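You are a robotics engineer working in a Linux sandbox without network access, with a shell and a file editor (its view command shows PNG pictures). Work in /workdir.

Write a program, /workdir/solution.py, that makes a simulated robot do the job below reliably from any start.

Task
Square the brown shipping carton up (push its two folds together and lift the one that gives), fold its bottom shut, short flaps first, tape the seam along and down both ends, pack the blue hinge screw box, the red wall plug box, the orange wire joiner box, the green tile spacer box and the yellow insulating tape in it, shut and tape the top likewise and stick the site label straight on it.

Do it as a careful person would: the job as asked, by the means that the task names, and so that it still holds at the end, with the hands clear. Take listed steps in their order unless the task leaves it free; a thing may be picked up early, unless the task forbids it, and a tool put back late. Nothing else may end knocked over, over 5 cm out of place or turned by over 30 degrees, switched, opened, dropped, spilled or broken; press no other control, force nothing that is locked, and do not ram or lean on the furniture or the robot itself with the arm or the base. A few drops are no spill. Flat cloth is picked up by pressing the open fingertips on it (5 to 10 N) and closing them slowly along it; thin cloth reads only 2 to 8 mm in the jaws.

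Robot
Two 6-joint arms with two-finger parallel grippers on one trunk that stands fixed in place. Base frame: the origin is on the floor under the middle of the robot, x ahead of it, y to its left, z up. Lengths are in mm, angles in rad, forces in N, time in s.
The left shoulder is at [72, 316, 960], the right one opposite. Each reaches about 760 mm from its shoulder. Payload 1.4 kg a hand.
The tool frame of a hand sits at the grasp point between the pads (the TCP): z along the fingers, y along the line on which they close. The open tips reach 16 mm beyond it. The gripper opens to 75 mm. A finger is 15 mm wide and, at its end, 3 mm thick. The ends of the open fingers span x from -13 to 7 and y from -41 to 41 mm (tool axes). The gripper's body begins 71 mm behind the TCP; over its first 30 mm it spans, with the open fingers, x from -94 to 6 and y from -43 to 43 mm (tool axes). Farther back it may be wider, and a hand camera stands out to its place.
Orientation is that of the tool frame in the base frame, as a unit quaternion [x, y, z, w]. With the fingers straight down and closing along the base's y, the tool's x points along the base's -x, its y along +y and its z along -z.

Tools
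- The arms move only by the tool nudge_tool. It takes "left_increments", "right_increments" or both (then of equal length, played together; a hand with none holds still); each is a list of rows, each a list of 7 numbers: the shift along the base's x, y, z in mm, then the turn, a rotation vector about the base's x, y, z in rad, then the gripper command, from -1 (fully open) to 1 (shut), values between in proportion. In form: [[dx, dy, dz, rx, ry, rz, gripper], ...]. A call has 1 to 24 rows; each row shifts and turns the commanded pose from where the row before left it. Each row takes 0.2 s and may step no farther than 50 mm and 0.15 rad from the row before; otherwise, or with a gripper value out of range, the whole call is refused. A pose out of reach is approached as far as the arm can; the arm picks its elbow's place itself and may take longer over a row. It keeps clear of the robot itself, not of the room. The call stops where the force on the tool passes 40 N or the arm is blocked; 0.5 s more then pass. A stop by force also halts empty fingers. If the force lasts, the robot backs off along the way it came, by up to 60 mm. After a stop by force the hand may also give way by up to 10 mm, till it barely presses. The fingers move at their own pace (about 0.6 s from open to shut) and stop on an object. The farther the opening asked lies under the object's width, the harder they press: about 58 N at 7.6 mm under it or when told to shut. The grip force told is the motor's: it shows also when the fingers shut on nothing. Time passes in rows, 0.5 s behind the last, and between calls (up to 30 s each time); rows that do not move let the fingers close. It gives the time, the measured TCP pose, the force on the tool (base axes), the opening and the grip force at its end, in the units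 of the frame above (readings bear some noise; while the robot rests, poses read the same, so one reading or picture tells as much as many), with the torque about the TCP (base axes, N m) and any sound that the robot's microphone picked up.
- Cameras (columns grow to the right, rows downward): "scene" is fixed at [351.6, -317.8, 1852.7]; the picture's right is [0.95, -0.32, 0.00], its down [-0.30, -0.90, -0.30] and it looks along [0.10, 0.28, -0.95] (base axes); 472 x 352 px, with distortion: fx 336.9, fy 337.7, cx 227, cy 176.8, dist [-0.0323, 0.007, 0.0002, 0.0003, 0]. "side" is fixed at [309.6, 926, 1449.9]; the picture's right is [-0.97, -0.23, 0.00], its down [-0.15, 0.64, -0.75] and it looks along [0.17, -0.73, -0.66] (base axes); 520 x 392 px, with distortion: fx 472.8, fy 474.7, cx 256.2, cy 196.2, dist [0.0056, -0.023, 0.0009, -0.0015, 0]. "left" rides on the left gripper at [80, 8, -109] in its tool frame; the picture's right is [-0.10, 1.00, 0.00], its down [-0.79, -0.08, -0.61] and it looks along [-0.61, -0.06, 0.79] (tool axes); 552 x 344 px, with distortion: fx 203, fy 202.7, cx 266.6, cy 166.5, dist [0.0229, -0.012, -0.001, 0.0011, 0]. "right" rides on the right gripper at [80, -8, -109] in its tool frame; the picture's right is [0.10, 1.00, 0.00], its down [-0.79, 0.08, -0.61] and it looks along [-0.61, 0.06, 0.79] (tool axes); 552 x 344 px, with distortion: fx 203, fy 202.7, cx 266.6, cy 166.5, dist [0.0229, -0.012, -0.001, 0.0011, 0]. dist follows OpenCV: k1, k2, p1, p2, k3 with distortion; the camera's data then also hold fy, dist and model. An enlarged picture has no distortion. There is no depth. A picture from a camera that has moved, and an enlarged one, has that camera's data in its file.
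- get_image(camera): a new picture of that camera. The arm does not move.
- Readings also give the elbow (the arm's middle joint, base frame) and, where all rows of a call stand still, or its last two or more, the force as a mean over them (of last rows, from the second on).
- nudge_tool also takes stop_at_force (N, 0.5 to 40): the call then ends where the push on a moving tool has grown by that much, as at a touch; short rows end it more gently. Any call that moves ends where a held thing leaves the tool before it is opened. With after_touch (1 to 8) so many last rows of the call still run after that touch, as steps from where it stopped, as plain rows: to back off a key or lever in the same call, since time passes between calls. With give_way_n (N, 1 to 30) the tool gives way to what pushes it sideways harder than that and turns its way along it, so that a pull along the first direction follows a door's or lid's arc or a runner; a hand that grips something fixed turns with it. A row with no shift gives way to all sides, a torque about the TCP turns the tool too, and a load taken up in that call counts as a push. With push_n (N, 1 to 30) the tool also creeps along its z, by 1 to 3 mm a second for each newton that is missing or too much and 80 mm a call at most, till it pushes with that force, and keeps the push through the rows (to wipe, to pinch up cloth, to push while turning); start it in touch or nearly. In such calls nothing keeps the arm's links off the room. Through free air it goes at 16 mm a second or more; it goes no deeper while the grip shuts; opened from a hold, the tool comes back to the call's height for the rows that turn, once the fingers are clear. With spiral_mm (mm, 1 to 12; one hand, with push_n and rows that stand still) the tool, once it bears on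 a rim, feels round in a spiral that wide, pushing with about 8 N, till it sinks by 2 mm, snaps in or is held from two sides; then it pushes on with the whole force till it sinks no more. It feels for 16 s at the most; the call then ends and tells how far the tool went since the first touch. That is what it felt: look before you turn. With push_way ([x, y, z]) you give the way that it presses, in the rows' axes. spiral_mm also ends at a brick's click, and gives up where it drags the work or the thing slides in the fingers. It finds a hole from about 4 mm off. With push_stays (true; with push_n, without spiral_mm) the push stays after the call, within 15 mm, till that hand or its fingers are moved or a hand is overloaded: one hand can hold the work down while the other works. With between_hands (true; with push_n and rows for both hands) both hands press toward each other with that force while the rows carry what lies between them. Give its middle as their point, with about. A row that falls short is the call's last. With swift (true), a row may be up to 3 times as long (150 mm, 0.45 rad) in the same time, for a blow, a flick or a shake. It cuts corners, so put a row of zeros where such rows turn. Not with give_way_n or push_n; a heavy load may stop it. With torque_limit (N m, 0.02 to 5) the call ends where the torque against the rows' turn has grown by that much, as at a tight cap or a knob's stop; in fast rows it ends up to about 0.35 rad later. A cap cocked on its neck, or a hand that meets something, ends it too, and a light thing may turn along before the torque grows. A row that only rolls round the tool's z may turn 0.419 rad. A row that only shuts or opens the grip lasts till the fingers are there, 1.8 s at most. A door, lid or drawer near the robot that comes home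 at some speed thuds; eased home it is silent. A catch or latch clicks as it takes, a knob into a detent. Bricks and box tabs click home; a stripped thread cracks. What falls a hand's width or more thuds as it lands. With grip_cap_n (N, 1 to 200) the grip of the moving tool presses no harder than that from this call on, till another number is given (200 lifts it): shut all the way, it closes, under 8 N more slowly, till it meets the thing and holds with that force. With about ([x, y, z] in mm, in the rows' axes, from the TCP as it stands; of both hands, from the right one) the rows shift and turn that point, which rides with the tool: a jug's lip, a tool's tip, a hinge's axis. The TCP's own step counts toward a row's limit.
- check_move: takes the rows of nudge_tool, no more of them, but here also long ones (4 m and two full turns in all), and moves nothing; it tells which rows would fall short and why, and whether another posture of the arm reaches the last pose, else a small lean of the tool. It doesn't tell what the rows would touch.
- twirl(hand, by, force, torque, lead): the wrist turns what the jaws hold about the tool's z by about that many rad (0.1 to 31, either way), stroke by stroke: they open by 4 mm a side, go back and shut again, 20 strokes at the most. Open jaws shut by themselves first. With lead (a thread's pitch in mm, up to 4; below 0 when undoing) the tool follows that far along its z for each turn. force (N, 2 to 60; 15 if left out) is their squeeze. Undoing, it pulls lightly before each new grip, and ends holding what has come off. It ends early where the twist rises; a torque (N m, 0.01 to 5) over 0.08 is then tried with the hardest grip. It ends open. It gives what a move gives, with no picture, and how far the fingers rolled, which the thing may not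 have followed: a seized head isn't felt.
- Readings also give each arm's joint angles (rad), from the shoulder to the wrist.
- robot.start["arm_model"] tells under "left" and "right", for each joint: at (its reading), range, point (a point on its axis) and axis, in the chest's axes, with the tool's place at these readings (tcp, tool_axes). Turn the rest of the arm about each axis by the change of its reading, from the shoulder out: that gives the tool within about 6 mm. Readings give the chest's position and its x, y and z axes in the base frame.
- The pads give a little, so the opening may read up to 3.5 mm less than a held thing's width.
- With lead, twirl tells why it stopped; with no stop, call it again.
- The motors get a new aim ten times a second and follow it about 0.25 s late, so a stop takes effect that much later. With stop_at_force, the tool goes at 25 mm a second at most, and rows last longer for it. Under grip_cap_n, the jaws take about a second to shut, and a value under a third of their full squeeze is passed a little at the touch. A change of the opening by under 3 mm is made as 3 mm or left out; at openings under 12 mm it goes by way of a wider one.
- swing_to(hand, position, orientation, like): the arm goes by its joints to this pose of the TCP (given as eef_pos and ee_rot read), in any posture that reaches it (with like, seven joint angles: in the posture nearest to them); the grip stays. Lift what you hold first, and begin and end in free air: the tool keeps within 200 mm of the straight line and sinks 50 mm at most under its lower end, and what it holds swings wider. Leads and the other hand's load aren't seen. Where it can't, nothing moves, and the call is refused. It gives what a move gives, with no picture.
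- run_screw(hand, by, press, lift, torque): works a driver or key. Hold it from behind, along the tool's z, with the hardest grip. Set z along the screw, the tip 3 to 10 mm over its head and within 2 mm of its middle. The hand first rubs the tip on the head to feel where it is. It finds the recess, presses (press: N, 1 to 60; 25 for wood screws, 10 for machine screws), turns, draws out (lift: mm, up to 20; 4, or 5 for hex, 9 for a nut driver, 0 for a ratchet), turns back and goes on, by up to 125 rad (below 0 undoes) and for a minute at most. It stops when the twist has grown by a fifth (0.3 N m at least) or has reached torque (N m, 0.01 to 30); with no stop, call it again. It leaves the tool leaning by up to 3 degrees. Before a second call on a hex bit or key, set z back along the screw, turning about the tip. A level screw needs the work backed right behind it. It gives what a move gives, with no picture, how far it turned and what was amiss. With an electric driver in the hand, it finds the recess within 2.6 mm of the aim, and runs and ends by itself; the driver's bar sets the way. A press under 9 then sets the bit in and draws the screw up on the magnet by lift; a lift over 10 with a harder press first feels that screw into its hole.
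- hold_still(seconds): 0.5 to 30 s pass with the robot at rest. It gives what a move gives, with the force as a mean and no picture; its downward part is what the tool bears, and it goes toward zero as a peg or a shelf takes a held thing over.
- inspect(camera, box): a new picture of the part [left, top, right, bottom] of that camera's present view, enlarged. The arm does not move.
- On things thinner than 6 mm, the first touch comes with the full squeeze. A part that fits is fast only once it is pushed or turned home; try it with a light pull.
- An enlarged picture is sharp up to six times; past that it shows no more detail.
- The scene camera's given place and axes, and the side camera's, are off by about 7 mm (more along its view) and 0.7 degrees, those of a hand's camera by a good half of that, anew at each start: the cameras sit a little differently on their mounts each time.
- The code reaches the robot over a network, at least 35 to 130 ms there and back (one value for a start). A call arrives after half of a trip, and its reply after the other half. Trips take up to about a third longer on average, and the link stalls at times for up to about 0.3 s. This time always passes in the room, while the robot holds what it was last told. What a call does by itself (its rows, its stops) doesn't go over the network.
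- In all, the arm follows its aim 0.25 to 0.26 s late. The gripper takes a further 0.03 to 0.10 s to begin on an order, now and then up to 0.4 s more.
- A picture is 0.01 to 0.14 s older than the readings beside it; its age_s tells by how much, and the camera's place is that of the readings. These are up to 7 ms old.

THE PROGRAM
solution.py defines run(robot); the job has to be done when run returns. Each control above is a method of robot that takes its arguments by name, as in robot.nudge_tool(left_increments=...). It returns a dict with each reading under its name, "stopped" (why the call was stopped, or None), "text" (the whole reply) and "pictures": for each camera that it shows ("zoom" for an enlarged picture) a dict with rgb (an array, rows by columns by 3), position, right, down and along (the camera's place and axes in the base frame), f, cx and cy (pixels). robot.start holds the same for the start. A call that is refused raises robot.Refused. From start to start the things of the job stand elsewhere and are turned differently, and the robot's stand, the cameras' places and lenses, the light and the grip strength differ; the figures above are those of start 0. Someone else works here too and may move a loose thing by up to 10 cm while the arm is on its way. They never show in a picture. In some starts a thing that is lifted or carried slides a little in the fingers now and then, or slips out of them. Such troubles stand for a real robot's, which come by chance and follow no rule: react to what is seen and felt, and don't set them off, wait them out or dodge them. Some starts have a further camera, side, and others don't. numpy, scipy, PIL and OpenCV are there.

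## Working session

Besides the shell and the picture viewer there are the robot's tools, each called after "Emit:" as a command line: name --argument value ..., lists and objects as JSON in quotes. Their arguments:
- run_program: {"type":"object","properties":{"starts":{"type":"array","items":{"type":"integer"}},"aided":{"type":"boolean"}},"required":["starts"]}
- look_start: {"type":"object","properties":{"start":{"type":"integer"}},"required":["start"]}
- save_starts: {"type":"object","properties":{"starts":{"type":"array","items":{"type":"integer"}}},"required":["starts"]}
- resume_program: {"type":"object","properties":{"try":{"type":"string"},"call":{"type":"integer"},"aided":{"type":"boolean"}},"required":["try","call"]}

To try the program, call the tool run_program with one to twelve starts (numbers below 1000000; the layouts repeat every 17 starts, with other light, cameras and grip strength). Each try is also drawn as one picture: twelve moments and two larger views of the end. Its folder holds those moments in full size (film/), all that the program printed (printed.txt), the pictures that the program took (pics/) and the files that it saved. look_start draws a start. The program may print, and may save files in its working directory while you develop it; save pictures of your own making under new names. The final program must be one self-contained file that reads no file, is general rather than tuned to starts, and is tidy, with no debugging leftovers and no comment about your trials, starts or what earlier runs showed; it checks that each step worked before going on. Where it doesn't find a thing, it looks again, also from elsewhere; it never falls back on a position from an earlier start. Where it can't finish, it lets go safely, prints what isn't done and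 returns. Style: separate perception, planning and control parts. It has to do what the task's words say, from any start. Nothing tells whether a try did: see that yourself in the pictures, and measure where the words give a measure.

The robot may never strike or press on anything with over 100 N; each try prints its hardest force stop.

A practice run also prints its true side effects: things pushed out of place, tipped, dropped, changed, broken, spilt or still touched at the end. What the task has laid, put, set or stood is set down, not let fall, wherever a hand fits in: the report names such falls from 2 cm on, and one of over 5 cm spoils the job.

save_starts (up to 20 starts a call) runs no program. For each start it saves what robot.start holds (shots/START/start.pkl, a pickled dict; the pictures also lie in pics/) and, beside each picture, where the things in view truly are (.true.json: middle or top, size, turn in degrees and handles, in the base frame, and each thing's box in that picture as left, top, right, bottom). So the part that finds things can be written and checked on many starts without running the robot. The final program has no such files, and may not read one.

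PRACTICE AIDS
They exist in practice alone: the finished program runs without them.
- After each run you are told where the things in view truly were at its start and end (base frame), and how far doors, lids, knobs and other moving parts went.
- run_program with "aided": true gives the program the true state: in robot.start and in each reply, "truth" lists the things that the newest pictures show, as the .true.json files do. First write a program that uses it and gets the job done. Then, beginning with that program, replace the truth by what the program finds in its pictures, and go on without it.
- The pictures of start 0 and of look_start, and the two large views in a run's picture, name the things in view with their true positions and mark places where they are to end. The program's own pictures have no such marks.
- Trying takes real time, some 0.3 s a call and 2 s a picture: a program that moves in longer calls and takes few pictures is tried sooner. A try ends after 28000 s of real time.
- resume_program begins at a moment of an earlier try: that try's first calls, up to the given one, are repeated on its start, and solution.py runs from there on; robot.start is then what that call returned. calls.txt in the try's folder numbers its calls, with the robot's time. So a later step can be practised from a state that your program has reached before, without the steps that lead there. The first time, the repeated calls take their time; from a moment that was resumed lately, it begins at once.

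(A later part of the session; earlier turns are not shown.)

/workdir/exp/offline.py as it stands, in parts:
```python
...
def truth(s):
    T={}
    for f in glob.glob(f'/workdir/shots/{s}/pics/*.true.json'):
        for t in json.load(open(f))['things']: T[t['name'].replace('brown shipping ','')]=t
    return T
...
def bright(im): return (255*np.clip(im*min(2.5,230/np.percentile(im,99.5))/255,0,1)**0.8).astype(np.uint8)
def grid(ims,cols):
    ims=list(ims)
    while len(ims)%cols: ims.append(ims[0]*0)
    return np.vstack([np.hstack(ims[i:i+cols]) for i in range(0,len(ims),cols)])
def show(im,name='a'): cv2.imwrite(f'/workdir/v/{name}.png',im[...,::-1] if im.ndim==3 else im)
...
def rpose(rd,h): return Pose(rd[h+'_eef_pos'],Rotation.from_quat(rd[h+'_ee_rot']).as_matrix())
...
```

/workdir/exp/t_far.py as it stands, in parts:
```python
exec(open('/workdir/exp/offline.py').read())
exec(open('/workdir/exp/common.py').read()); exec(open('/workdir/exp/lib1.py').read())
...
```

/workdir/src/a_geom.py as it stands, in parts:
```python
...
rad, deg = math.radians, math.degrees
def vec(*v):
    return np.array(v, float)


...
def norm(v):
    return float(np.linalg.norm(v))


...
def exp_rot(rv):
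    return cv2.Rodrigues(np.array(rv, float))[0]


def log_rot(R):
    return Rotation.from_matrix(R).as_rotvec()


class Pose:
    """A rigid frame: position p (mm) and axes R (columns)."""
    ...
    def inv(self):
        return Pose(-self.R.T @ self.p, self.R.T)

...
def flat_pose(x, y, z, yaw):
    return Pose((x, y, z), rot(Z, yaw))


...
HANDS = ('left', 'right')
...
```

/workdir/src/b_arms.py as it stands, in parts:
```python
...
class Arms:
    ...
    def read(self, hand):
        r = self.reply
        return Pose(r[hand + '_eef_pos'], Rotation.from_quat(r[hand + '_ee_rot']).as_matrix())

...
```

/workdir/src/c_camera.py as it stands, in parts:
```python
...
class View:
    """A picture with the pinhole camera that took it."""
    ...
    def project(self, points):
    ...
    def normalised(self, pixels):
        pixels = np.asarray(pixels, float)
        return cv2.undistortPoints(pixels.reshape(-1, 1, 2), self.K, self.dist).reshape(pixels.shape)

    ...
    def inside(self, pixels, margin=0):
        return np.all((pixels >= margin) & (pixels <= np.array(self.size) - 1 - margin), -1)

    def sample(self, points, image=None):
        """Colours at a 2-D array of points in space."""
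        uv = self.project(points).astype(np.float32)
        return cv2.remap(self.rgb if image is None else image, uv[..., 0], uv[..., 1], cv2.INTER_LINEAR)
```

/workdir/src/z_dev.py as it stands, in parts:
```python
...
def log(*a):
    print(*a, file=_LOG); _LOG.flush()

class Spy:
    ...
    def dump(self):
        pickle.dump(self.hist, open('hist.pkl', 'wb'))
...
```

Emit:
run_program --starts '[8,3,13,2]' --aided true

```text
start 8: the program ran to its end; ended at 140 s after 104 calls; force stops 0; side effects: none; picture: runs/057_start8/film.png
truly, at the start (base frame, mm): brown shipping carton middle [470.0, 0.0, 742.0], turned -90.0 degrees; blue hinge screw box middle [334.0, 324.0, 759.0], turned 128.0 degrees; brown shipping carton inside top [425.0, 0.0, 828.0], turned -90.0 degrees; red wall plug box middle [338.0, 191.0, 760.0], turned 36.0 degrees; orange wire joiner box middle [647.0, 234.0, 758.0], turned 154.0 degrees; green tile spacer box middle [455.0, 246.0, 757.0], turned -9.0 degrees; yellow insulating tape middle [480.0, 332.0, 749.0], turned 23.0 degrees; site label middle [390.0, -515.0, 815.0], turned -90.0 degrees; brown shipping carton back bottom flap middle [376.0, -170.0, 752.0], turned to 0.0 degrees (shut 90.0, open 0.0); brown shipping carton front bottom flap middle [376.0, 0.0, 742.0], turned to 0.0 degrees (shut 90.0, open 0.0); brown shipping carton back wall middle [470.0, -170.0, 752.0], turned to 178.0 degrees (shut 90.0, open 0.0); brown shipping carton left bottom flap middle [380.0, 35.0, 749.0], turned to 0.0 degrees (shut 90.0, open 0.0); brown shipping carton left wall middle [470.0, 35.0, 749.0], turned to 2.0 degrees (shut 90.0, open 0.0); brown shipping carton back top flap middle [564.0,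 -170.0, 752.0], turned to 0.0 degrees (shut 90.0, open 0.0); brown shipping carton right top flap middle [560.0, -205.0, 745.0], turned to -0.0 degrees (shut 90.0, open 0.0); brown shipping carton left top flap middle [560.0, 35.0, 749.0], turned to 0.0 degrees (shut 90.0, open 0.0)
truly, at the end (base frame, mm): brown shipping carton middle [470.0, 0.0, 742.0], turned -90.0 degrees; blue hinge screw box middle [334.0, 324.0, 759.0], turned 128.0 degrees; brown shipping carton inside top [425.0, 0.0, 828.0], turned -90.0 degrees; red wall plug box middle [338.0, 191.0, 760.0], turned 36.0 degrees; orange wire joiner box middle [647.0, 234.0, 758.0], turned 154.0 degrees; green tile spacer box middle [455.0, 246.0, 757.0], turned -9.0 degrees; yellow insulating tape middle [480.0, 332.0, 749.0], turned 23.0 degrees; site label middle [390.0, -515.0, 815.0], turned -90.0 degrees; label feeder middle [416.0, -515.0, 777.0], turned -90.0 degrees
truly, parts that move: brown shipping carton back bottom flap turns from 90 (shut) to 0 (open) degrees: 0 at the start, 0 to 0 on the way, 0 at the end; brown shipping carton front bottom flap turns from 90 (shut) to 0 (open) degrees: 0 at the start, 0 to 0 on the way, 0 at the end; brown shipping carton back wall turns from 90 (shut) to 0 (open) degrees: 178 at the start, 178 to 178 on the way, 178 at the end; brown shipping carton left bottom flap turns from 90 (shut) to 0 (open) degrees: 0 at the start, 0 to 0 on the way, 0 at the end; brown shipping carton left wall turns from 90 (shut) to 0 (open) degrees: 2 at the start, 2 to 2 on the way, 2 at the end; brown shipping carton back top flap turns from 90 (shut) to 0 (open) degrees: 0 at the start, 0 to 0 on the way, 0 at the end; brown shipping carton right top flap turns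 from 90 (shut) to 0 (open) degrees: -0 at the start, -0 to -0 on the way, -0 at the end; brown shipping carton left top flap turns from 90 (shut) to 0 (open) degrees: 0 at the start, 0 to 0 on the way, 0 at the end

start 3: the program ran to its end; ended at 136 s after 104 calls; force stops 0; side effects: none; picture: runs/057_start3/film.png
truly, at the start (base frame, mm): brown shipping carton middle [405.0, -25.0, 742.0], turned -73.0 degrees; blue hinge screw box middle [632.0, 261.0, 759.0], turned 175.0 degrees; brown shipping carton inside top [362.0, -38.0, 828.0], turned -73.0 degrees; red wall plug box middle [317.0, 290.0, 760.0], turned 79.0 degrees; orange wire joiner box middle [415.0, 285.0, 758.0], turned -32.0 degrees; green tile spacer box middle [428.0, 180.0, 757.0], turned 72.0 degrees; yellow insulating tape middle [676.0, 352.0, 749.0], turned 29.0 degrees; site label middle [512.0, -556.0, 815.0], turned -129.0 degrees; brown shipping carton left wall middle [395.0, 9.0, 749.0], turned to 2.0 degrees (shut 90.0, open 0.0); brown shipping carton left top flap middle [481.0, 35.0, 749.0], turned to 0.0 degrees (shut 90.0, open 0.0); brown shipping carton left bottom flap middle [309.0, -18.0, 749.0], turned to 0.0 degrees (shut 90.0, open 0.0); brown shipping carton front top flap middle [495.0, 3.0, 742.0], turned to 0.0 degrees (shut 90.0, open 0.0); brown shipping carton right bottom flap middle [380.0, -247.0, 745.0], turned to -0.0 degrees (shut 90.0, open 0.0); brown shipping carton front bottom flap middle [315.0, -53.0, 742.0], turned to 0.0 degrees (shut 90.0, open 0.0); brown shipping carton back bottom flap middle [366.0, -215.0, 752.0], turned to 0.0 degrees (shut 90.0, open 0.0); red tape gun middle [530.0, -385.0, 769.0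], turned 10.0 degrees
truly, at the end (base frame, mm): brown shipping carton middle [405.0, -25.0, 742.0], turned -73.0 degrees; blue hinge screw box middle [632.0, 261.0, 759.0], turned 175.0 degrees; brown shipping carton inside top [362.0, -38.0, 828.0], turned -73.0 degrees; red wall plug box middle [317.0, 290.0, 760.0], turned 79.0 degrees; orange wire joiner box middle [415.0, 285.0, 758.0], turned -32.0 degrees; green tile spacer box middle [428.0, 180.0, 757.0], turned 72.0 degrees; yellow insulating tape middle [676.0, 352.0, 749.0], turned 29.0 degrees; site label middle [512.0, -556.0, 815.0], turned -129.0 degrees
truly, parts that move: brown shipping carton left wall turns from 90 (shut) to 0 (open) degrees: 2 at the start, 2 to 2 on the way, 2 at the end; brown shipping carton left top flap turns from 90 (shut) to 0 (open) degrees: 0 at the start, 0 to 0 on the way, 0 at the end; brown shipping carton left bottom flap turns from 90 (shut) to 0 (open) degrees: 0 at the start, 0 to 0 on the way, 0 at the end; brown shipping carton front top flap turns from 90 (shut) to 0 (open) degrees: 0 at the start, 0 to 0 on the way, 0 at the end; brown shipping carton right bottom flap turns from 90 (shut) to 0 (open) degrees: -0 at the start, -0 to -0 on the way, -0 at the end; brown shipping carton front bottom flap turns from 90 (shut) to 0 (open) degrees: 0 at the start, 0 to 0 on the way, 0 at the end; brown shipping carton back bottom flap turns from 90 (shut) to 0 (open) degrees: 0 at the start, 0 to 0 on the way, 0 at the end; brown shipping carton back wall turns from 90 (shut) to 0 (open) degrees: 178 at the start, 178 to 178 on the way, 178 at the end

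start 13: the program ran to its end; ended at 136 s after 104 calls; force stops 0; side effects: none; picture: runs/057_start13/film.png
truly, at the start (base frame, mm): brown shipping carton middle [370.0, 0.0, 742.0], turned -90.0 degrees; blue hinge screw box middle [246.0, 322.0, 759.0], turned -175.0 degrees; brown shipping carton inside top [325.0, 0.0, 828.0], turned -90.0 degrees; red wall plug box middle [274.0, 216.0, 760.0], turned -159.0 degrees; orange wire joiner box middle [346.0, 375.0, 758.0], turned 93.0 degrees; green tile spacer box middle [393.0, 260.0, 757.0], turned -102.0 degrees; yellow insulating tape middle [517.0, 308.0, 749.0], turned -164.0 degrees; site label middle [290.0, -515.0, 815.0], turned -90.0 degrees; brown shipping carton back bottom flap middle [276.0, -170.0, 752.0], turned to 0.0 degrees (shut 90.0, open 0.0); brown shipping carton front bottom flap middle [276.0, 0.0, 742.0], turned to 0.0 degrees (shut 90.0, open 0.0); brown shipping carton left bottom flap middle [280.0, 35.0, 749.0], turned to 0.0 degrees (shut 90.0, open 0.0); brown shipping carton back wall middle [370.0, -170.0, 752.0], turned to 178.0 degrees (shut 90.0, open 0.0); brown shipping carton right bottom flap middle [280.0, -205.0, 745.0], turned to -0.0 degrees (shut 90.0, open 0.0); brown shipping carton left wall middle [370.0, 35.0, 749.0], turned to 2.0 degrees (shut 90.0, open 0.0); brown shipping carton right wall middle [370.0, -205.0, 745.0], turned to 2.0 degrees (shut 90.0, open 0.0); brown shipping carton left top flap middle [460.0, 35.0, 749.0], turned to 0.0 degrees (shut 90.0, open 0.0)
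truly, at the end (base frame, mm): brown shipping carton middle [370.0, 0.0, 742.0], turned -90.0 degrees; blue hinge screw box middle [246.0, 322.0, 759.0], turned -175.0 degrees; brown shipping carton inside top [325.0, 0.0, 828.0], turned -90.0 degrees; red wall plug box middle [274.0, 216.0, 760.0], turned -159.0 degrees; orange wire joiner box middle [346.0, 375.0, 758.0], turned 93.0 degrees; green tile spacer box middle [393.0, 260.0, 757.0], turned -102.0 degrees; yellow insulating tape middle [517.0, 308.0, 749.0], turned -164.0 degrees; site label middle [290.0, -515.0, 815.0], turned -90.0 degrees; label feeder middle [316.0, -515.0, 777.0], turned -90.0 degrees; red tape gun middle [394.0, -391.0, 769.0], turned 2.0 degrees
truly, parts that move: brown shipping carton back bottom flap turns from 90 (shut) to 0 (open) degrees: 0 at the start, 0 to 0 on the way, 0 at the end; brown shipping carton front bottom flap turns from 90 (shut) to 0 (open) degrees: 0 at the start, 0 to 0 on the way, 0 at the end; brown shipping carton left bottom flap turns from 90 (shut) to 0 (open) degrees: 0 at the start, 0 to 0 on the way, 0 at the end; brown shipping carton back wall turns from 90 (shut) to 0 (open) degrees: 178 at the start, 178 to 178 on the way, 178 at the end; brown shipping carton right bottom flap turns from 90 (shut) to 0 (open) degrees: -0 at the start, -0 to -0 on the way, -0 at the end; brown shipping carton left wall turns from 90 (shut) to 0 (open) degrees: 2 at the start, 2 to 2 on the way, 2 at the end; brown shipping carton right wall turns from 90 (shut) to 0 (open) degrees: 2 at the start, 2 to 2 on the way, 2 at the end; brown shipping carton left top flap turns from 90 (shut) to 0 (open) degrees: 0 at the start, 0 to 0 on the way, 0 at the end

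start 2: the program ran to its end; ended at 133 s after 104 calls; force stops 0; side effects: none; picture: runs/057_start2/film.png
truly, at the start (base frame, mm): brown shipping carton middle [465.0, 7.0, 742.0], turned -100.0 degrees; blue hinge screw box middle [430.0, 344.0, 759.0], turned 139.0 degrees; brown shipping carton inside top [421.0, 15.0, 828.0], turned -100.0 degrees; red wall plug box middle [298.0, 207.0, 760.0], turned 111.0 degrees; orange wire joiner box middle [410.0, 226.0, 758.0], turned 11.0 degrees; green tile spacer box middle [541.0, 203.0, 757.0], turned -175.0 degrees; yellow insulating tape middle [597.0, 291.0, 749.0], turned 1.0 degrees; site label middle [363.0, -529.0, 815.0], turned -84.0 degrees; brown shipping carton back bottom flap middle [343.0, -143.0, 752.0], turned to 0.0 degrees (shut 90.0, open 0.0); brown shipping carton left bottom flap middle [383.0, 58.0, 749.0], turned to 0.0 degrees (shut 90.0, open 0.0); brown shipping carton right bottom flap middle [340.0, -179.0, 745.0], turned to -0.0 degrees (shut 90.0, open 0.0); brown shipping carton front bottom flap middle [373.0, 24.0, 742.0], turned to 0.0 degrees (shut 90.0, open 0.0); brown shipping carton back wall middle [435.0, -160.0, 752.0], turned to 178.0 degrees (shut 90.0, open 0.0); brown shipping carton left wall middle [471.0, 42.0, 749.0], turned to 2.0 degrees (shut 90.0, open 0.0); brown shipping carton right wall middle [429.0, -195.0, 745.0], turned to 2.0 degrees (shut 90.0, open 0.0); brown shipping carton back top flap middle [527.0, -176.0, 752.0], turned to 0.0 degrees (shut 90.0, open 0.0)
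truly, at the end (base frame, mm): brown shipping carton middle [465.0, 7.0, 742.0], turned -100.0 degrees; blue hinge screw box middle [430.0, 344.0, 759.0], turned 139.0 degrees; brown shipping carton inside top [421.0, 15.0, 828.0], turned -100.0 degrees; red wall plug box middle [298.0, 207.0, 760.0], turned 111.0 degrees; orange wire joiner box middle [410.0, 226.0, 758.0], turned 11.0 degrees; green tile spacer box middle [541.0, 203.0, 757.0], turned -175.0 degrees; yellow insulating tape middle [597.0, 291.0, 749.0], turned 1.0 degrees; site label middle [363.0, -529.0, 815.0], turned -84.0 degrees; label feeder middle [389.0, -526.0, 777.0], turned -84.0 degrees
truly, parts that move: brown shipping carton back bottom flap turns from 90 (shut) to 0 (open) degrees: 0 at the start, 0 to 0 on the way, 0 at the end; brown shipping carton left bottom flap turns from 90 (shut) to 0 (open) degrees: 0 at the start, 0 to 0 on the way, 0 at the end; brown shipping carton right bottom flap turns from 90 (shut) to 0 (open) degrees: -0 at the start, -0 to -0 on the way, -0 at the end; brown shipping carton front bottom flap turns from 90 (shut) to 0 (open) degrees: 0 at the start, 0 to 0 on the way, 0 at the end; brown shipping carton back wall turns from 90 (shut) to 0 (open) degrees: 178 at the start, 178 to 178 on the way, 178 at the end; brown shipping carton left wall turns from 90 (shut) to 0 (open) degrees: 2 at the start, 2 to 2 on the way, 2 at the end; brown shipping carton right wall turns from 90 (shut) to 0 (open) degrees: 2 at the start, 2 to 2 on the way, 2 at the end; brown shipping carton back top flap turns from 90 (shut) to 0 (open) degrees: 0 at the start, 0 to 0 on the way, 0 at the end
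```

```bash
cd /workdir; ls runs | tail -4; for d in runs/05[7-9]* runs/060*; do stat -c '%y' $d/s001* $d/log.txt | cut -c12-19 | tr '\n' ' '; tail -n 1 $d/log.txt | cut -c1-150; done
```

```text
057_start13
057_start2
057_start3
057_start8
20:20:09 20:20:09 20:22:12   #104 t136 nudge L [  85.3  502.8 1030.6] F[-0.9  0.7 -0.2] w0.0 R [  86.8 -508.  1029. ] F[ 1.5 -1.2  0.3] w0.0
20:20:11 20:20:11 20:22:11   #104 t133 nudge L [  85.7  503.8 1029.7] F[1.5 0.  0.4] w0.0 R [  83.8 -507.5 1030. ] F[ 0.3 -0.6 -0.1] w0.0
20:20:11 20:20:11 20:22:12   #104 t136 nudge L [  85.7  504.2 1030.8] F[ 0.3  0.1 -1.2] w0.0 R [  84.3 -505.6 1029.8] F[ 0.  -1.2  1.5] w0.0
20:20:09 20:20:09 20:22:13   #104 t140 nudge L [  85.6  504.  1029.8] F[ 0.3 -0.2 -0.4] w0.0 R [  84.8 -506.1 1030. ] F[ 0.3  0.9 -1.5] w0.0stat: cannot statx 'runs/060*/s001*': No such file or directory
stat: cannot statx 'runs/060*/log.txt': No such file or directory
tail: cannot open 'runs/060*/log.txt' for reading: No such file or directory
```

```bash
cd /workdir && cat >> exp/offline.py <<'E'
def snaps2(n,s,pat=''):
    return [pickle.load(open(f,'rb')) for f in sorted(glob.glob('/workdir/runs/%03d_start%d/s[0-9]*%s*.pkl'%(n,s,pat)))]
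def plane(x0,x1,y0,y1,z,k=1.0):
    xs=np.arange(x1,x0,-k); ys=np.arange(y1,y0,-k)
    return np.stack(np.broadcast_arrays(xs[:,None],ys[None,:],float(z)),-1)
def mosaic(views,P):
    out=np.zeros(P.shape[:2]+(3,),np.uint8)
    for v in views:
        m=v.inside(v.project(P),2); out[m]=v.sample(P)[m]
    return out
E
cat > /tmp/t.py <<'E'
exec(open('exp/offline.py').read())
P=plane(150,850,-650,600,740,1.25)
ims=[]
for s in (8,3):
    ims.append(bright(mosaic([View(p[0]) for p in snaps2(57,s,'whole')+snaps2(57,s,'tile')],P)))
H=snaps2(57,8,'p_left')[:2]+snaps2(57,3,'p_right')[:2]
for i in (0,2,1,3):
    v=View(H[i][0]); im=bright(v.sample(P)); im[(v.pose.inv()*P)[...,2]<30]=0; ims.append(im)
show(grid(ims,2))
show(grid([cv2.resize(bright(p[0]['rgb']),(400,300)) for s in (8,13) for p in snaps2(57,s,'tipleft')[:5]+snaps2(57,s,'tipright')[:5]],5),'b')
E
python3 /tmp/t.py
```

```text
(no output)
```

View /workdir/v/a.png

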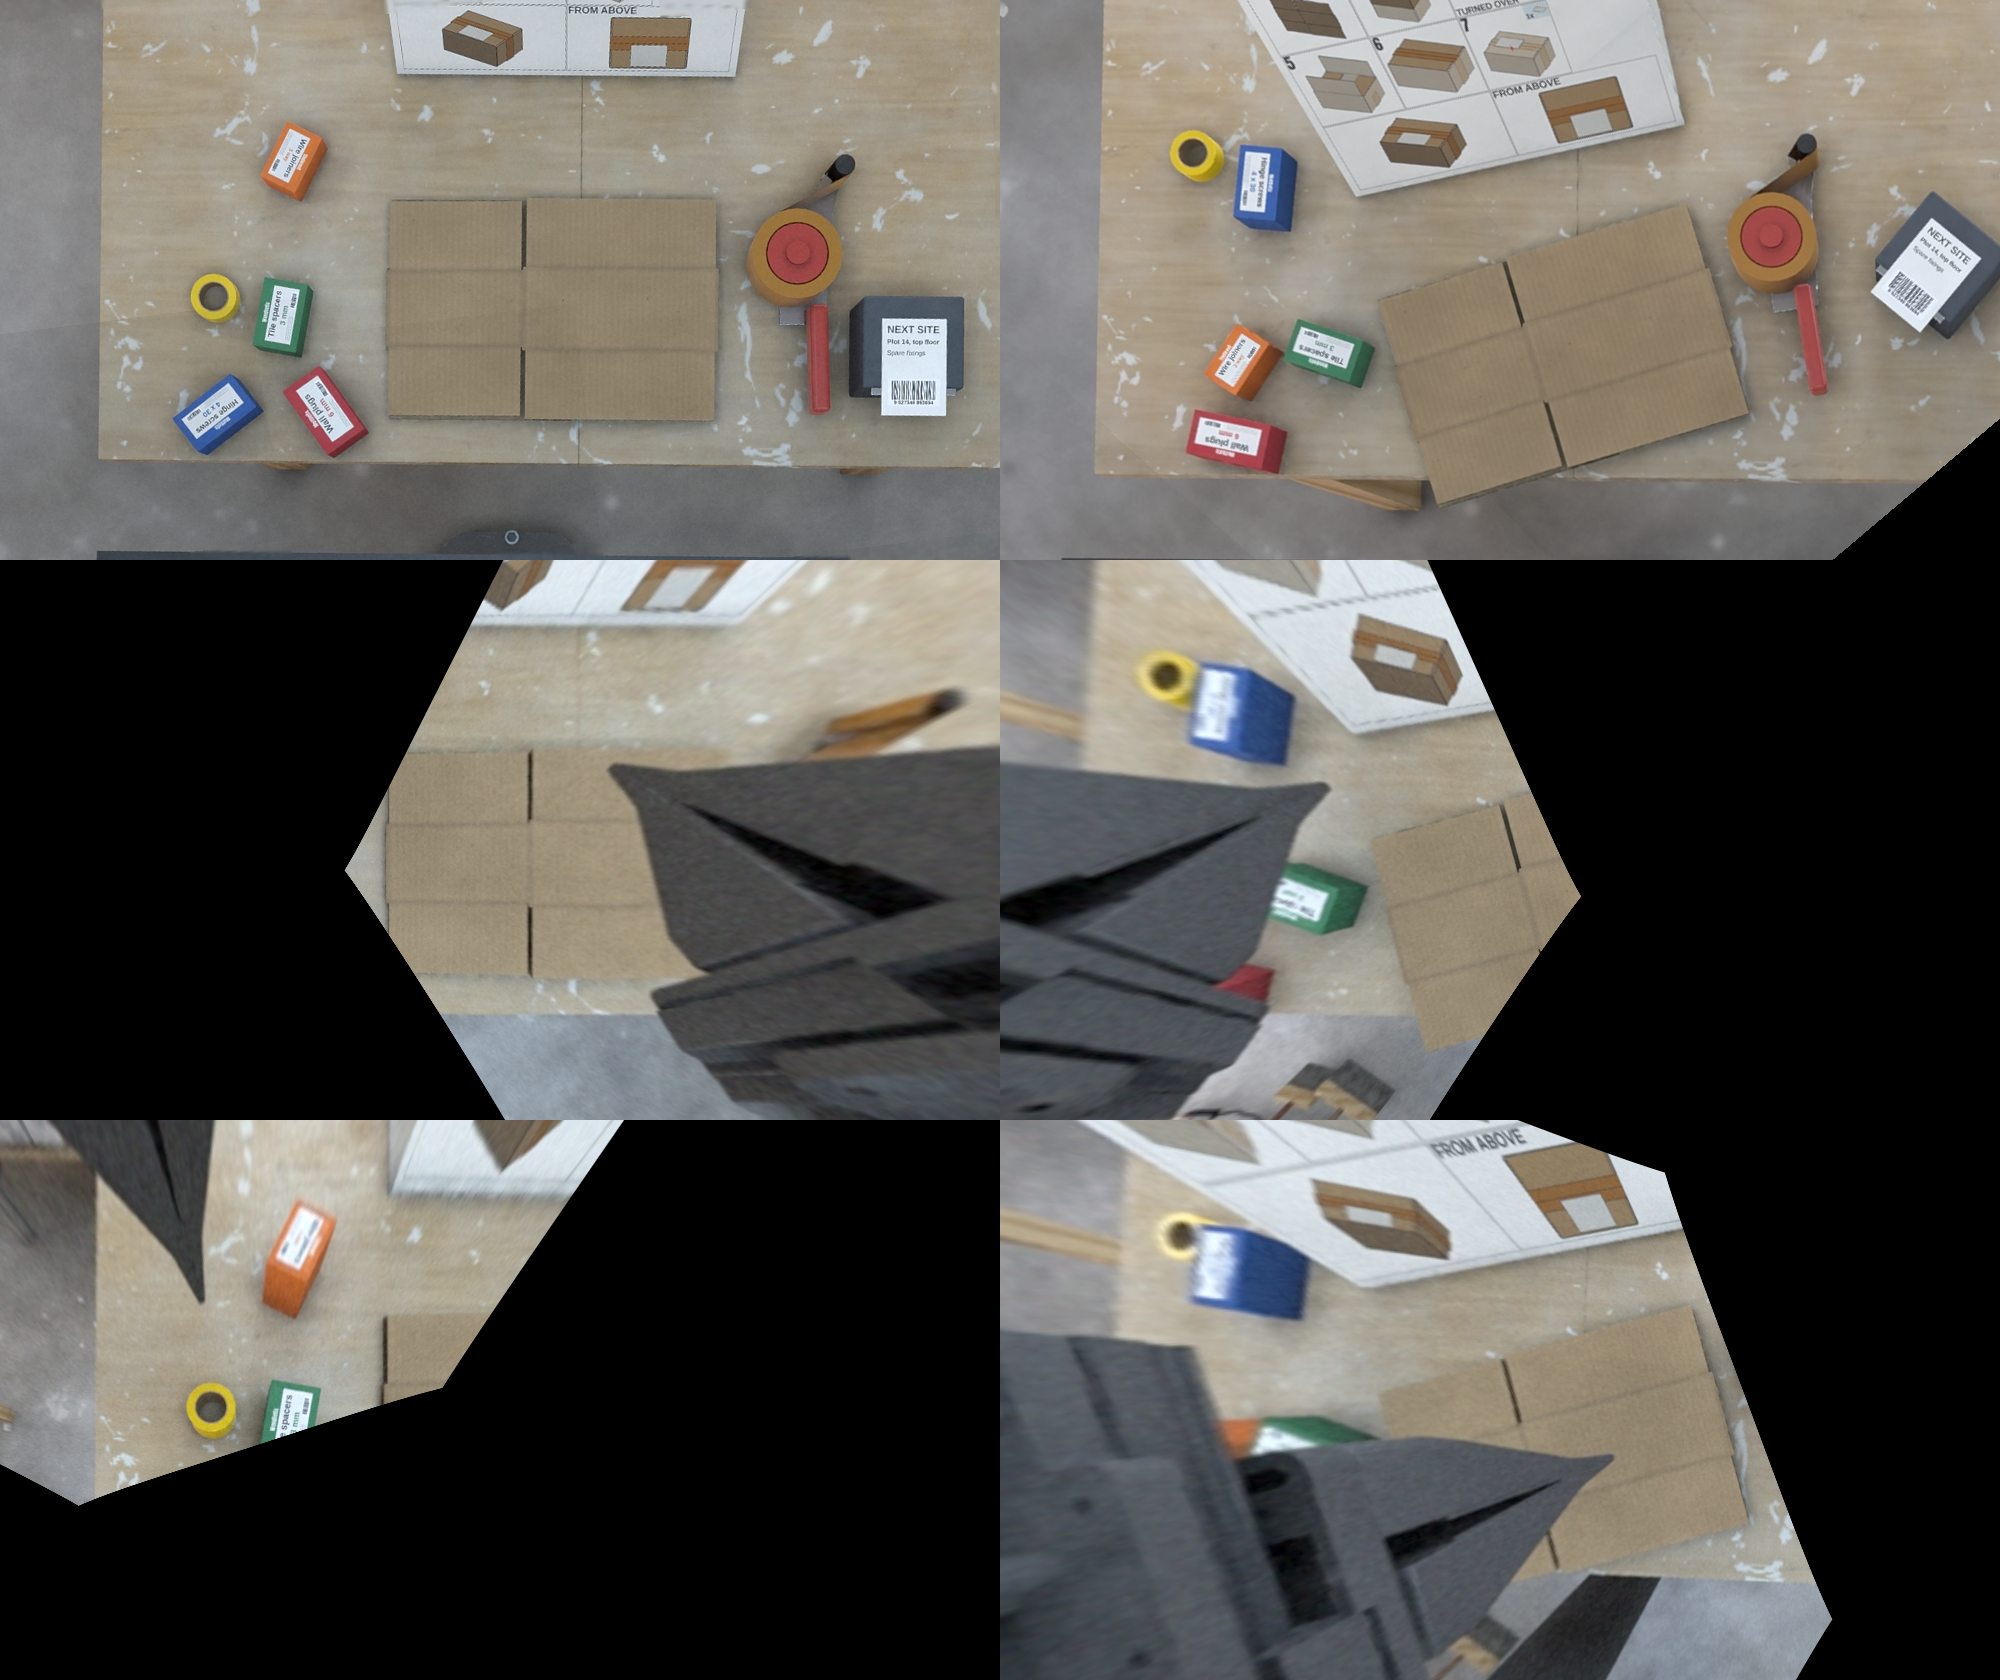

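View /workdir/v/b.png

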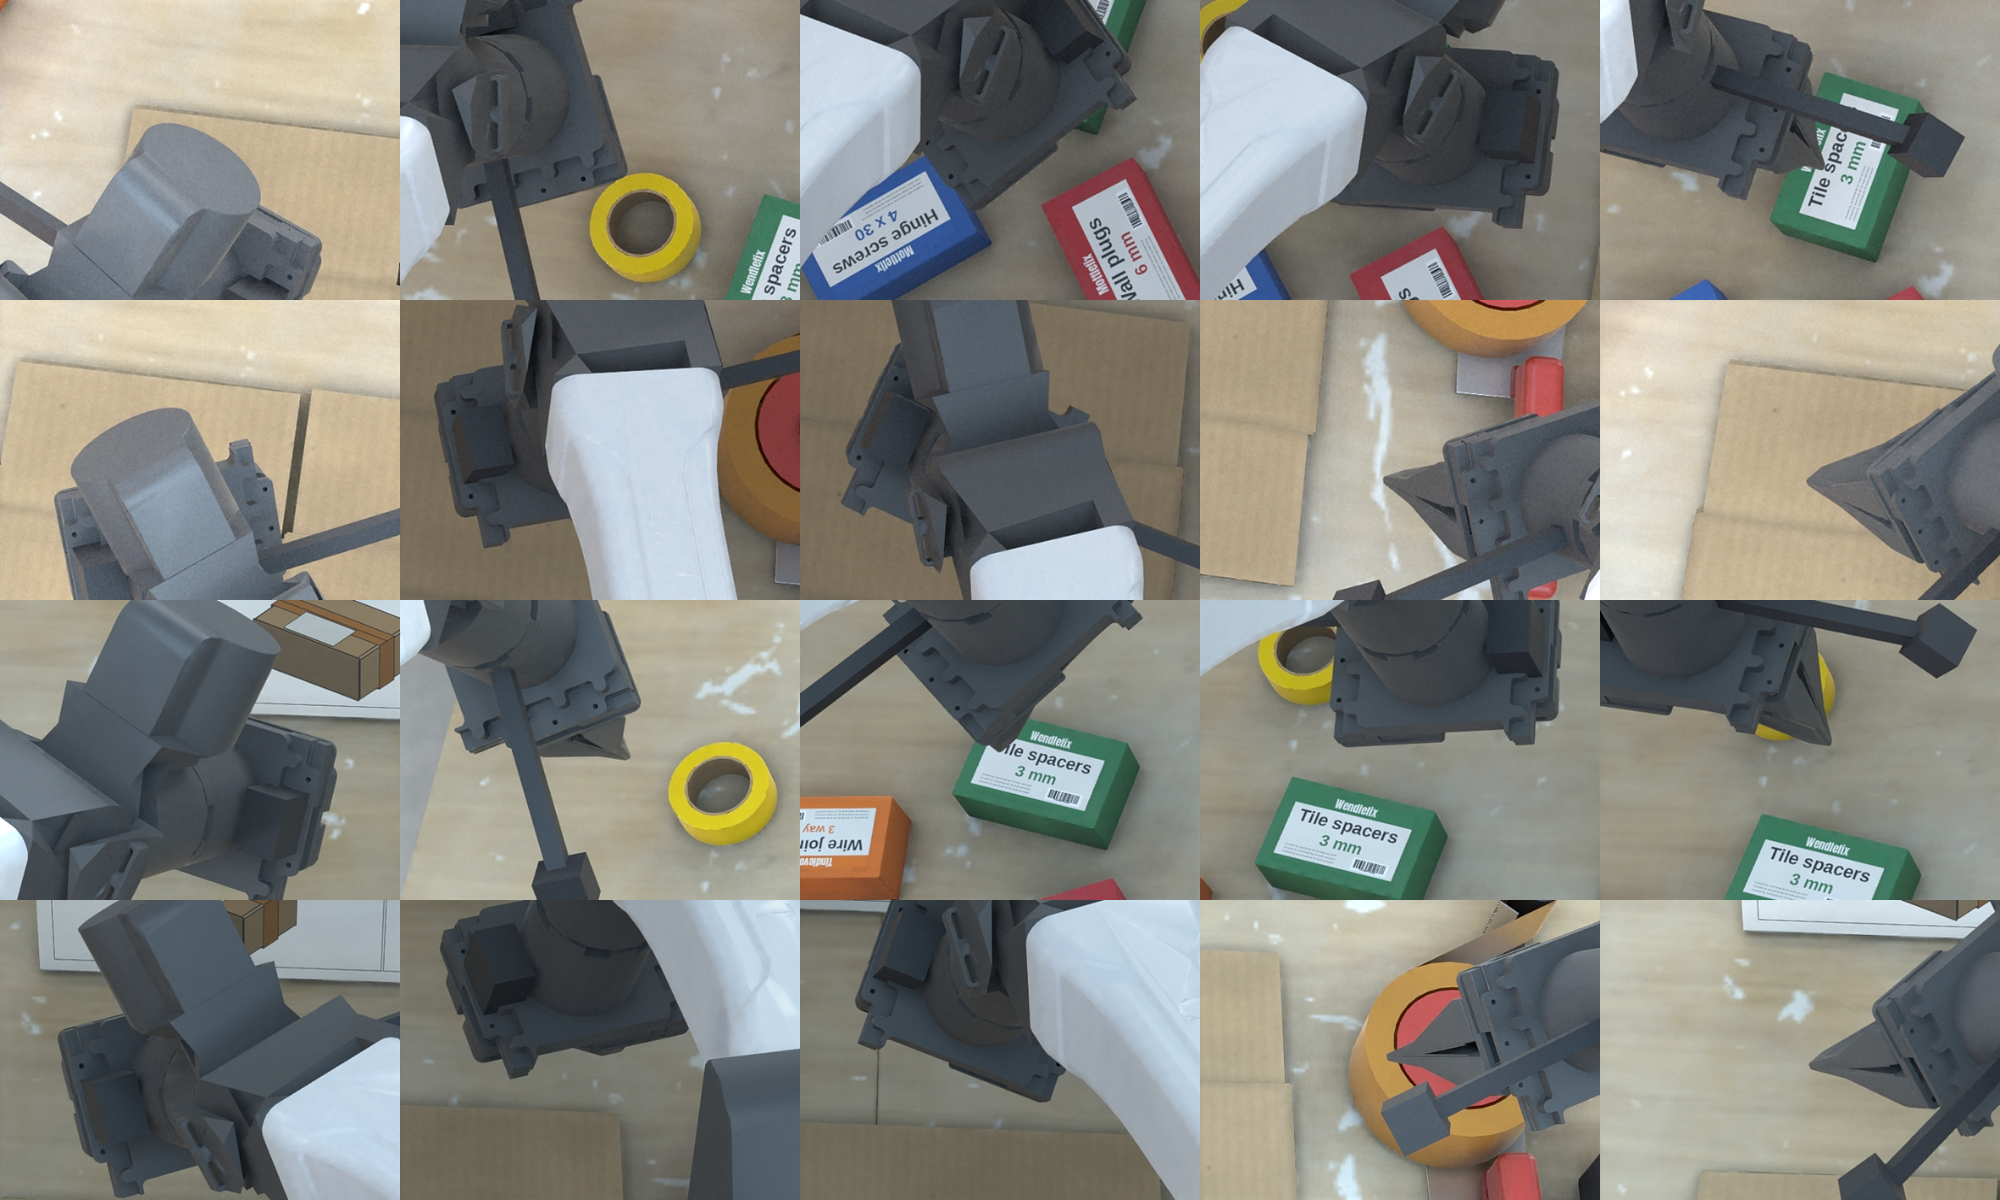

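```bash
cd /workdir && cat > exp/t_cal.py <<'E'
exec(open('/workdir/exp/offline.py').read())
KK=1.25
def feat(im):
    g=np.log(im.astype(np.float32).mean(-1)+8)
    return cv2.GaussianBlur(g,(0,0),1.2)-cv2.GaussianBlur(g,(0,0),7)
def prepare(s):
    S=snaps2(57,s,'whole')+snaps2(57,s,'tile'); views=[View(p[0]) for p in S]; T=truth(s)
    P=plane(150,950,-750,650,740,KK)
    C=flat_pose(*T['carton']['centre'],rad(T['carton']['yaw']+90)); L=C.inv()*P
    on=(abs(L[...,0])<141)&(L[...,1]<126)&(L[...,1]>-296); P[...,2][on]=np.interp(L[...,1][on],[-50,120],[753,748])
    M=mosaic(views,P); F=feat(M)
    hsv=cv2.cvtColor(cv2.GaussianBlur(M,(0,0),2),cv2.COLOR_RGB2HSV); med=np.median(hsv[200:450,300:800].reshape(-1,3),0)
    bad=((hsv[...,1]>med[1]+60)|(hsv[...,2]<0.62*med[2])).astype(np.uint8); bad=cv2.morphologyEx(bad,cv2.MORPH_OPEN,np.ones((7,7)))
    white=cv2.morphologyEx(((hsv[...,1]<med[1]*0.45)).astype(np.uint8),cv2.MORPH_OPEN,np.ones((25,25)))
    ok=cv2.dilate(bad|white,np.ones((45,45)))==0
    pts=cv2.goodFeaturesToTrack(F,600,0.004,12,mask=ok.astype(np.uint8),blockSize=9)[:,0].astype(int)
    return views,P,M,F,pts
def match(v,P,F,pts,search,h=14):
    im=v.sample(P); uv=v.project(P); c=v.pose.inv()*P
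    ok=v.inside(uv,3)&(c[...,2]>30)&(np.linalg.norm(c,axis=-1)<2.2*(v.pose.p[2]-740))
    ok=cv2.erode(ok.astype(np.uint8),np.ones((2*h+1,2*h+1))); G=feat(im); A=[];B=[]
    for x,y in pts:
        m=h+search
        if min(x,y)<m or x>=F.shape[1]-m or y>=F.shape[0]-m or not ok[y,x]: continue
        r=cv2.matchTemplate(G[y-m:y+m+1,x-m:x+m+1],F[y-h:y+h+1,x-h:x+h+1],cv2.TM_CCOEFF_NORMED); _,best,_,(i,j)=cv2.minMaxLoc(r)
        if best<0.75 or min(i,j)==0 or max(i,j)==2*search: continue
        sub=lambda a,b,c:0.5*(a-c)/(a-2*b+c-1e-9)
        d=vec(j-search+sub(*r[j-1:j+2,i]),i-search+sub(*r[j,i-1:i+2]))
        A.append(P[y,x]); B.append(v.project(P[y,x]-KK*vec(*d,0)))
    return np.array(A),np.array(B)
def pnp(v,A,B,thr):
    n=v.normalised(B); I=v.pose.inv()
    ok,rv,tv,inl=cv2.solvePnPRansac(A,n,np.eye(3),None,log_rot(I.R).reshape(3,1),I.p.reshape(3,1).copy(),True,300,thr/203)
    if not ok: return None
    v.pose=Pose(tv.ravel(),exp_rot(rv.ravel())).inv(); return inl.ravel()
if __name__=='__main__':
  out={}
  for s in (8,3,13,2):
    views,P,M,F,pts=prepare(s); D=[]
    if s==8:
        im=bright(M); [cv2.circle(im,tuple(map(int,p)),3,(255,0,0),1) for p in pts]; show(im)
    for h in HANDS:
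        for p,rd,tr in snaps2(57,s,'p_'+h):
            v=View(p); p0=v.pose; inl=None
            for search,thr in((24,2.5),(6,1.2),(3,0.8)):
                A,B=match(v,P,F,pts,search)
                inl=pnp(v,A,B,thr) if len(A)>=8 else None
                if inl is None: break
            if inl is None: print(s,h,'fail',len(A)); continue
            T=rpose(rd,h); T2=v.pose*p0.inv()*T
            print(s,h[0],len(A),len(inl),'rms %.2f'%np.sqrt(((v.project(A[inl])-B[inl])**2).sum(1).mean()),'dTCP',T2.p-T.p,'drot(tool)',np.degrees(log_rot(T.R.T@T2.R)))
            D.append((h,p,rd,views[0].project(A[inl]),A[inl][:,2],B[inl]))
    out[s]=(snaps2(57,s,'whole')[0][0],D)
  pickle.dump(out,open('/tmp/cal.pkl','wb'))
E
time python3 exp/t_cal.py | awk 'NR<=56 || /fail/'
```

```text
8 l 49 40 rms 0.31 dTCP [-8.8 -3.1 -0.9] drot(tool) [ 0.  -0.4  0.4]
8 l 24 19 rms 0.26 dTCP [-6.4 -3.8  1. ] drot(tool) [ 0.9 -0.1  0.2]
8 l 50 40 rms 0.35 dTCP [-6.  -2.1  0.8] drot(tool) [ 0.1 -0.4  0.2]
8 l 26 20 rms 0.44 dTCP [-5.3 -4.5  1.1] drot(tool) [-0.1 -0.  -0.1]
8 left fail 24
8 l 32 27 rms 0.36 dTCP [-6.5 -2.2  1.2] drot(tool) [-0.1 -0.3 -0. ]
8 l 48 42 rms 0.34 dTCP [-8.3 -2.4 -0.5] drot(tool) [ 0.1 -0.1  0.3]
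8 l 57 46 rms 0.30 dTCP [-7.5 -2.6  0.4] drot(tool) [ 0.3 -0.1  0.1]
8 l 82 71 rms 0.30 dTCP [-7.9 -2.4  0.3] drot(tool) [ 0.3 -0.2  0.1]
8 l 71 66 rms 0.34 dTCP [-6.7 -4.2  0.2] drot(tool) [ 0.4 -0.5  0.3]
8 l 43 35 rms 0.29 dTCP [-8.8 -2.7 -3. ] drot(tool) [ 0.2 -0.1  0.4]
8 l 57 43 rms 0.33 dTCP [-8.1 -3.6 -0.8] drot(tool) [-0.  -0.1  0.4]
8 l 39 34 rms 0.29 dTCP [-7.1 -3.8  0.9] drot(tool) [ 0.5 -0.   0.4]
8 left fail 6
8 r 29 26 rms 0.37 dTCP [ -6.2 -12.2  -5.7] drot(tool) [-2.   0.7 -2.2]
8 r 53 46 rms 0.34 dTCP [-9.4 -6.9  2.5] drot(tool) [-1.8 -0.5 -2.2]
8 r 48 38 rms 0.35 dTCP [-10.2  -9.3  -0.5] drot(tool) [-1.8  1.2 -2.2]
8 r 50 44 rms 0.21 dTCP [-12.5   1.8   2.2] drot(tool) [ 0.2  1.1 -1.6]
8 r 19 12 rms 0.45 dTCP [-19.8 -13.4  -3.8] drot(tool) [-3.4 -0.  -5.3]
8 r 37 23 rms 0.44 dTCP [-12.   -7.2   0.9] drot(tool) [-2.   0.5 -2.1]
8 r 50 43 rms 0.30 dTCP [-10.3  -3.7   3.2] drot(tool) [-0.2  0.7 -1.3]
8 r 58 53 rms 0.32 dTCP [-10.1  -5.2  -0.9] drot(tool) [ 1.4 -0.1 -2.2]
8 r 49 39 rms 0.47 dTCP [-8.5 -6.5 -2.5] drot(tool) [ 1.1 -0.6 -1.6]
8 r 39 30 rms 0.41 dTCP [ -6.8 -11.2  -1.7] drot(tool) [-0.5  1.6 -1.8]
8 r 57 50 rms 0.35 dTCP [-11.6  -7.3  -0.2] drot(tool) [-1.1  1.2 -1.9]
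8 r 62 48 rms 0.31 dTCP [-7.7 -7.2 -2.6] drot(tool) [ 1.4 -0.1 -1.9]
8 r 38 32 rms 0.40 dTCP [-10.7  -5.6   3. ] drot(tool) [-1.5 -0.5 -1.9]
8 r 27 22 rms 0.32 dTCP [ -2.8 -10.5  -2.9] drot(tool) [-2.6  0.7 -2.8]
3 l 13 9 rms 0.32 dTCP [-31.    4.1   7.4] drot(tool) [-0.5  0.1 -2.2]
3 left fail 21
3 l 21 17 rms 0.35 dTCP [-24.    4.9   5.3] drot(tool) [-1.4 -0.5 -1.8]
3 l 17 14 rms 0.39 dTCP [-23.2   3.7   6.8] drot(tool) [-1.2  0.3 -1.5]
3 left fail 28
3 left fail 11
3 left fail 6
3 l 23 17 rms 0.27 dTCP [-27.5   1.2   7.7] drot(tool) [ 0.8 -1.2 -1.8]
3 l 35 32 rms 0.37 dTCP [-27.1   3.7   5.1] drot(tool) [-0.7 -0.3 -1.4]
3 l 34 26 rms 0.40 dTCP [-24.7   2.    7.7] drot(tool) [-0.7 -0.3 -1.4]
3 l 14 13 rms 0.26 dTCP [-28.3   3.4   6.9] drot(tool) [-0.9  0.3 -1.9]
3 l 16 9 rms 0.33 dTCP [-25.1   0.   -5.7] drot(tool) [-1.1 -1.7 -1.5]
3 l 22 20 rms 0.19 dTCP [-25.9   3.1   7.3] drot(tool) [-0.2 -0.9 -1.2]
3 l 9 6 rms 0.50 dTCP [-15.6   4.9 -10.4] drot(tool) [-1.6 -2.  -3.1]
3 r 16 11 rms 0.46 dTCP [-23.7  -1.2   2.5] drot(tool) [-0.3 -0.2 -2. ]
3 r 18 12 rms 0.30 dTCP [-23.4  -0.4   1.3] drot(tool) [ 0.  -0.7 -2.1]
3 r 13 10 rms 0.29 dTCP [-29.5   6.3   5.8] drot(tool) [ 1.5  1.6 -2.7]
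3 r 29 26 rms 0.23 dTCP [-34.9   2.3   0. ] drot(tool) [-0.3 -0.6 -1.9]
3 right fail 5
3 r 15 12 rms 0.41 dTCP [-25.5  -2.9   2.8] drot(tool) [-0.2 -0.7 -2.2]
3 r 19 15 rms 0.40 dTCP [-32.9  -3.4  -0.2] drot(tool) [-0.  -0.4 -1.9]
3 r 18 14 rms 0.33 dTCP [-33.3   1.1  -1.3] drot(tool) [-0.3 -1.3 -2. ]
3 r 18 14 rms 0.47 dTCP [-37.4   4.8  -2. ] drot(tool) [-0.2 -3.1 -3.5]
3 r 11 8 rms 0.44 dTCP [-22.2  -3.1   2.5] drot(tool) [ 0.3  0.8 -1.5]
3 r 17 15 rms 0.18 dTCP [-26.5  -0.5   1.5] drot(tool) [ 0.5  0.  -1.8]
3 r 30 21 rms 0.36 dTCP [-28.4  -2.5  -2.9] drot(tool) [ 0.1 -1.  -2. ]
3 r 24 14 rms 0.45 dTCP [-21.9   1.2  -0.5] drot(tool) [ 0.4 -0.8 -1.6]
3 r 31 25 rms 0.22 dTCP [-23.4   5.   -0.3] drot(tool) [-0.4 -0.2 -2.2]
13 left fail 36
2 left fail 22
2 left fail 5
2 right fail 7
2 right fail 2
2 right fail 8
real	0m47.901s
user	0m42.518s
sys	0m5.994s
```

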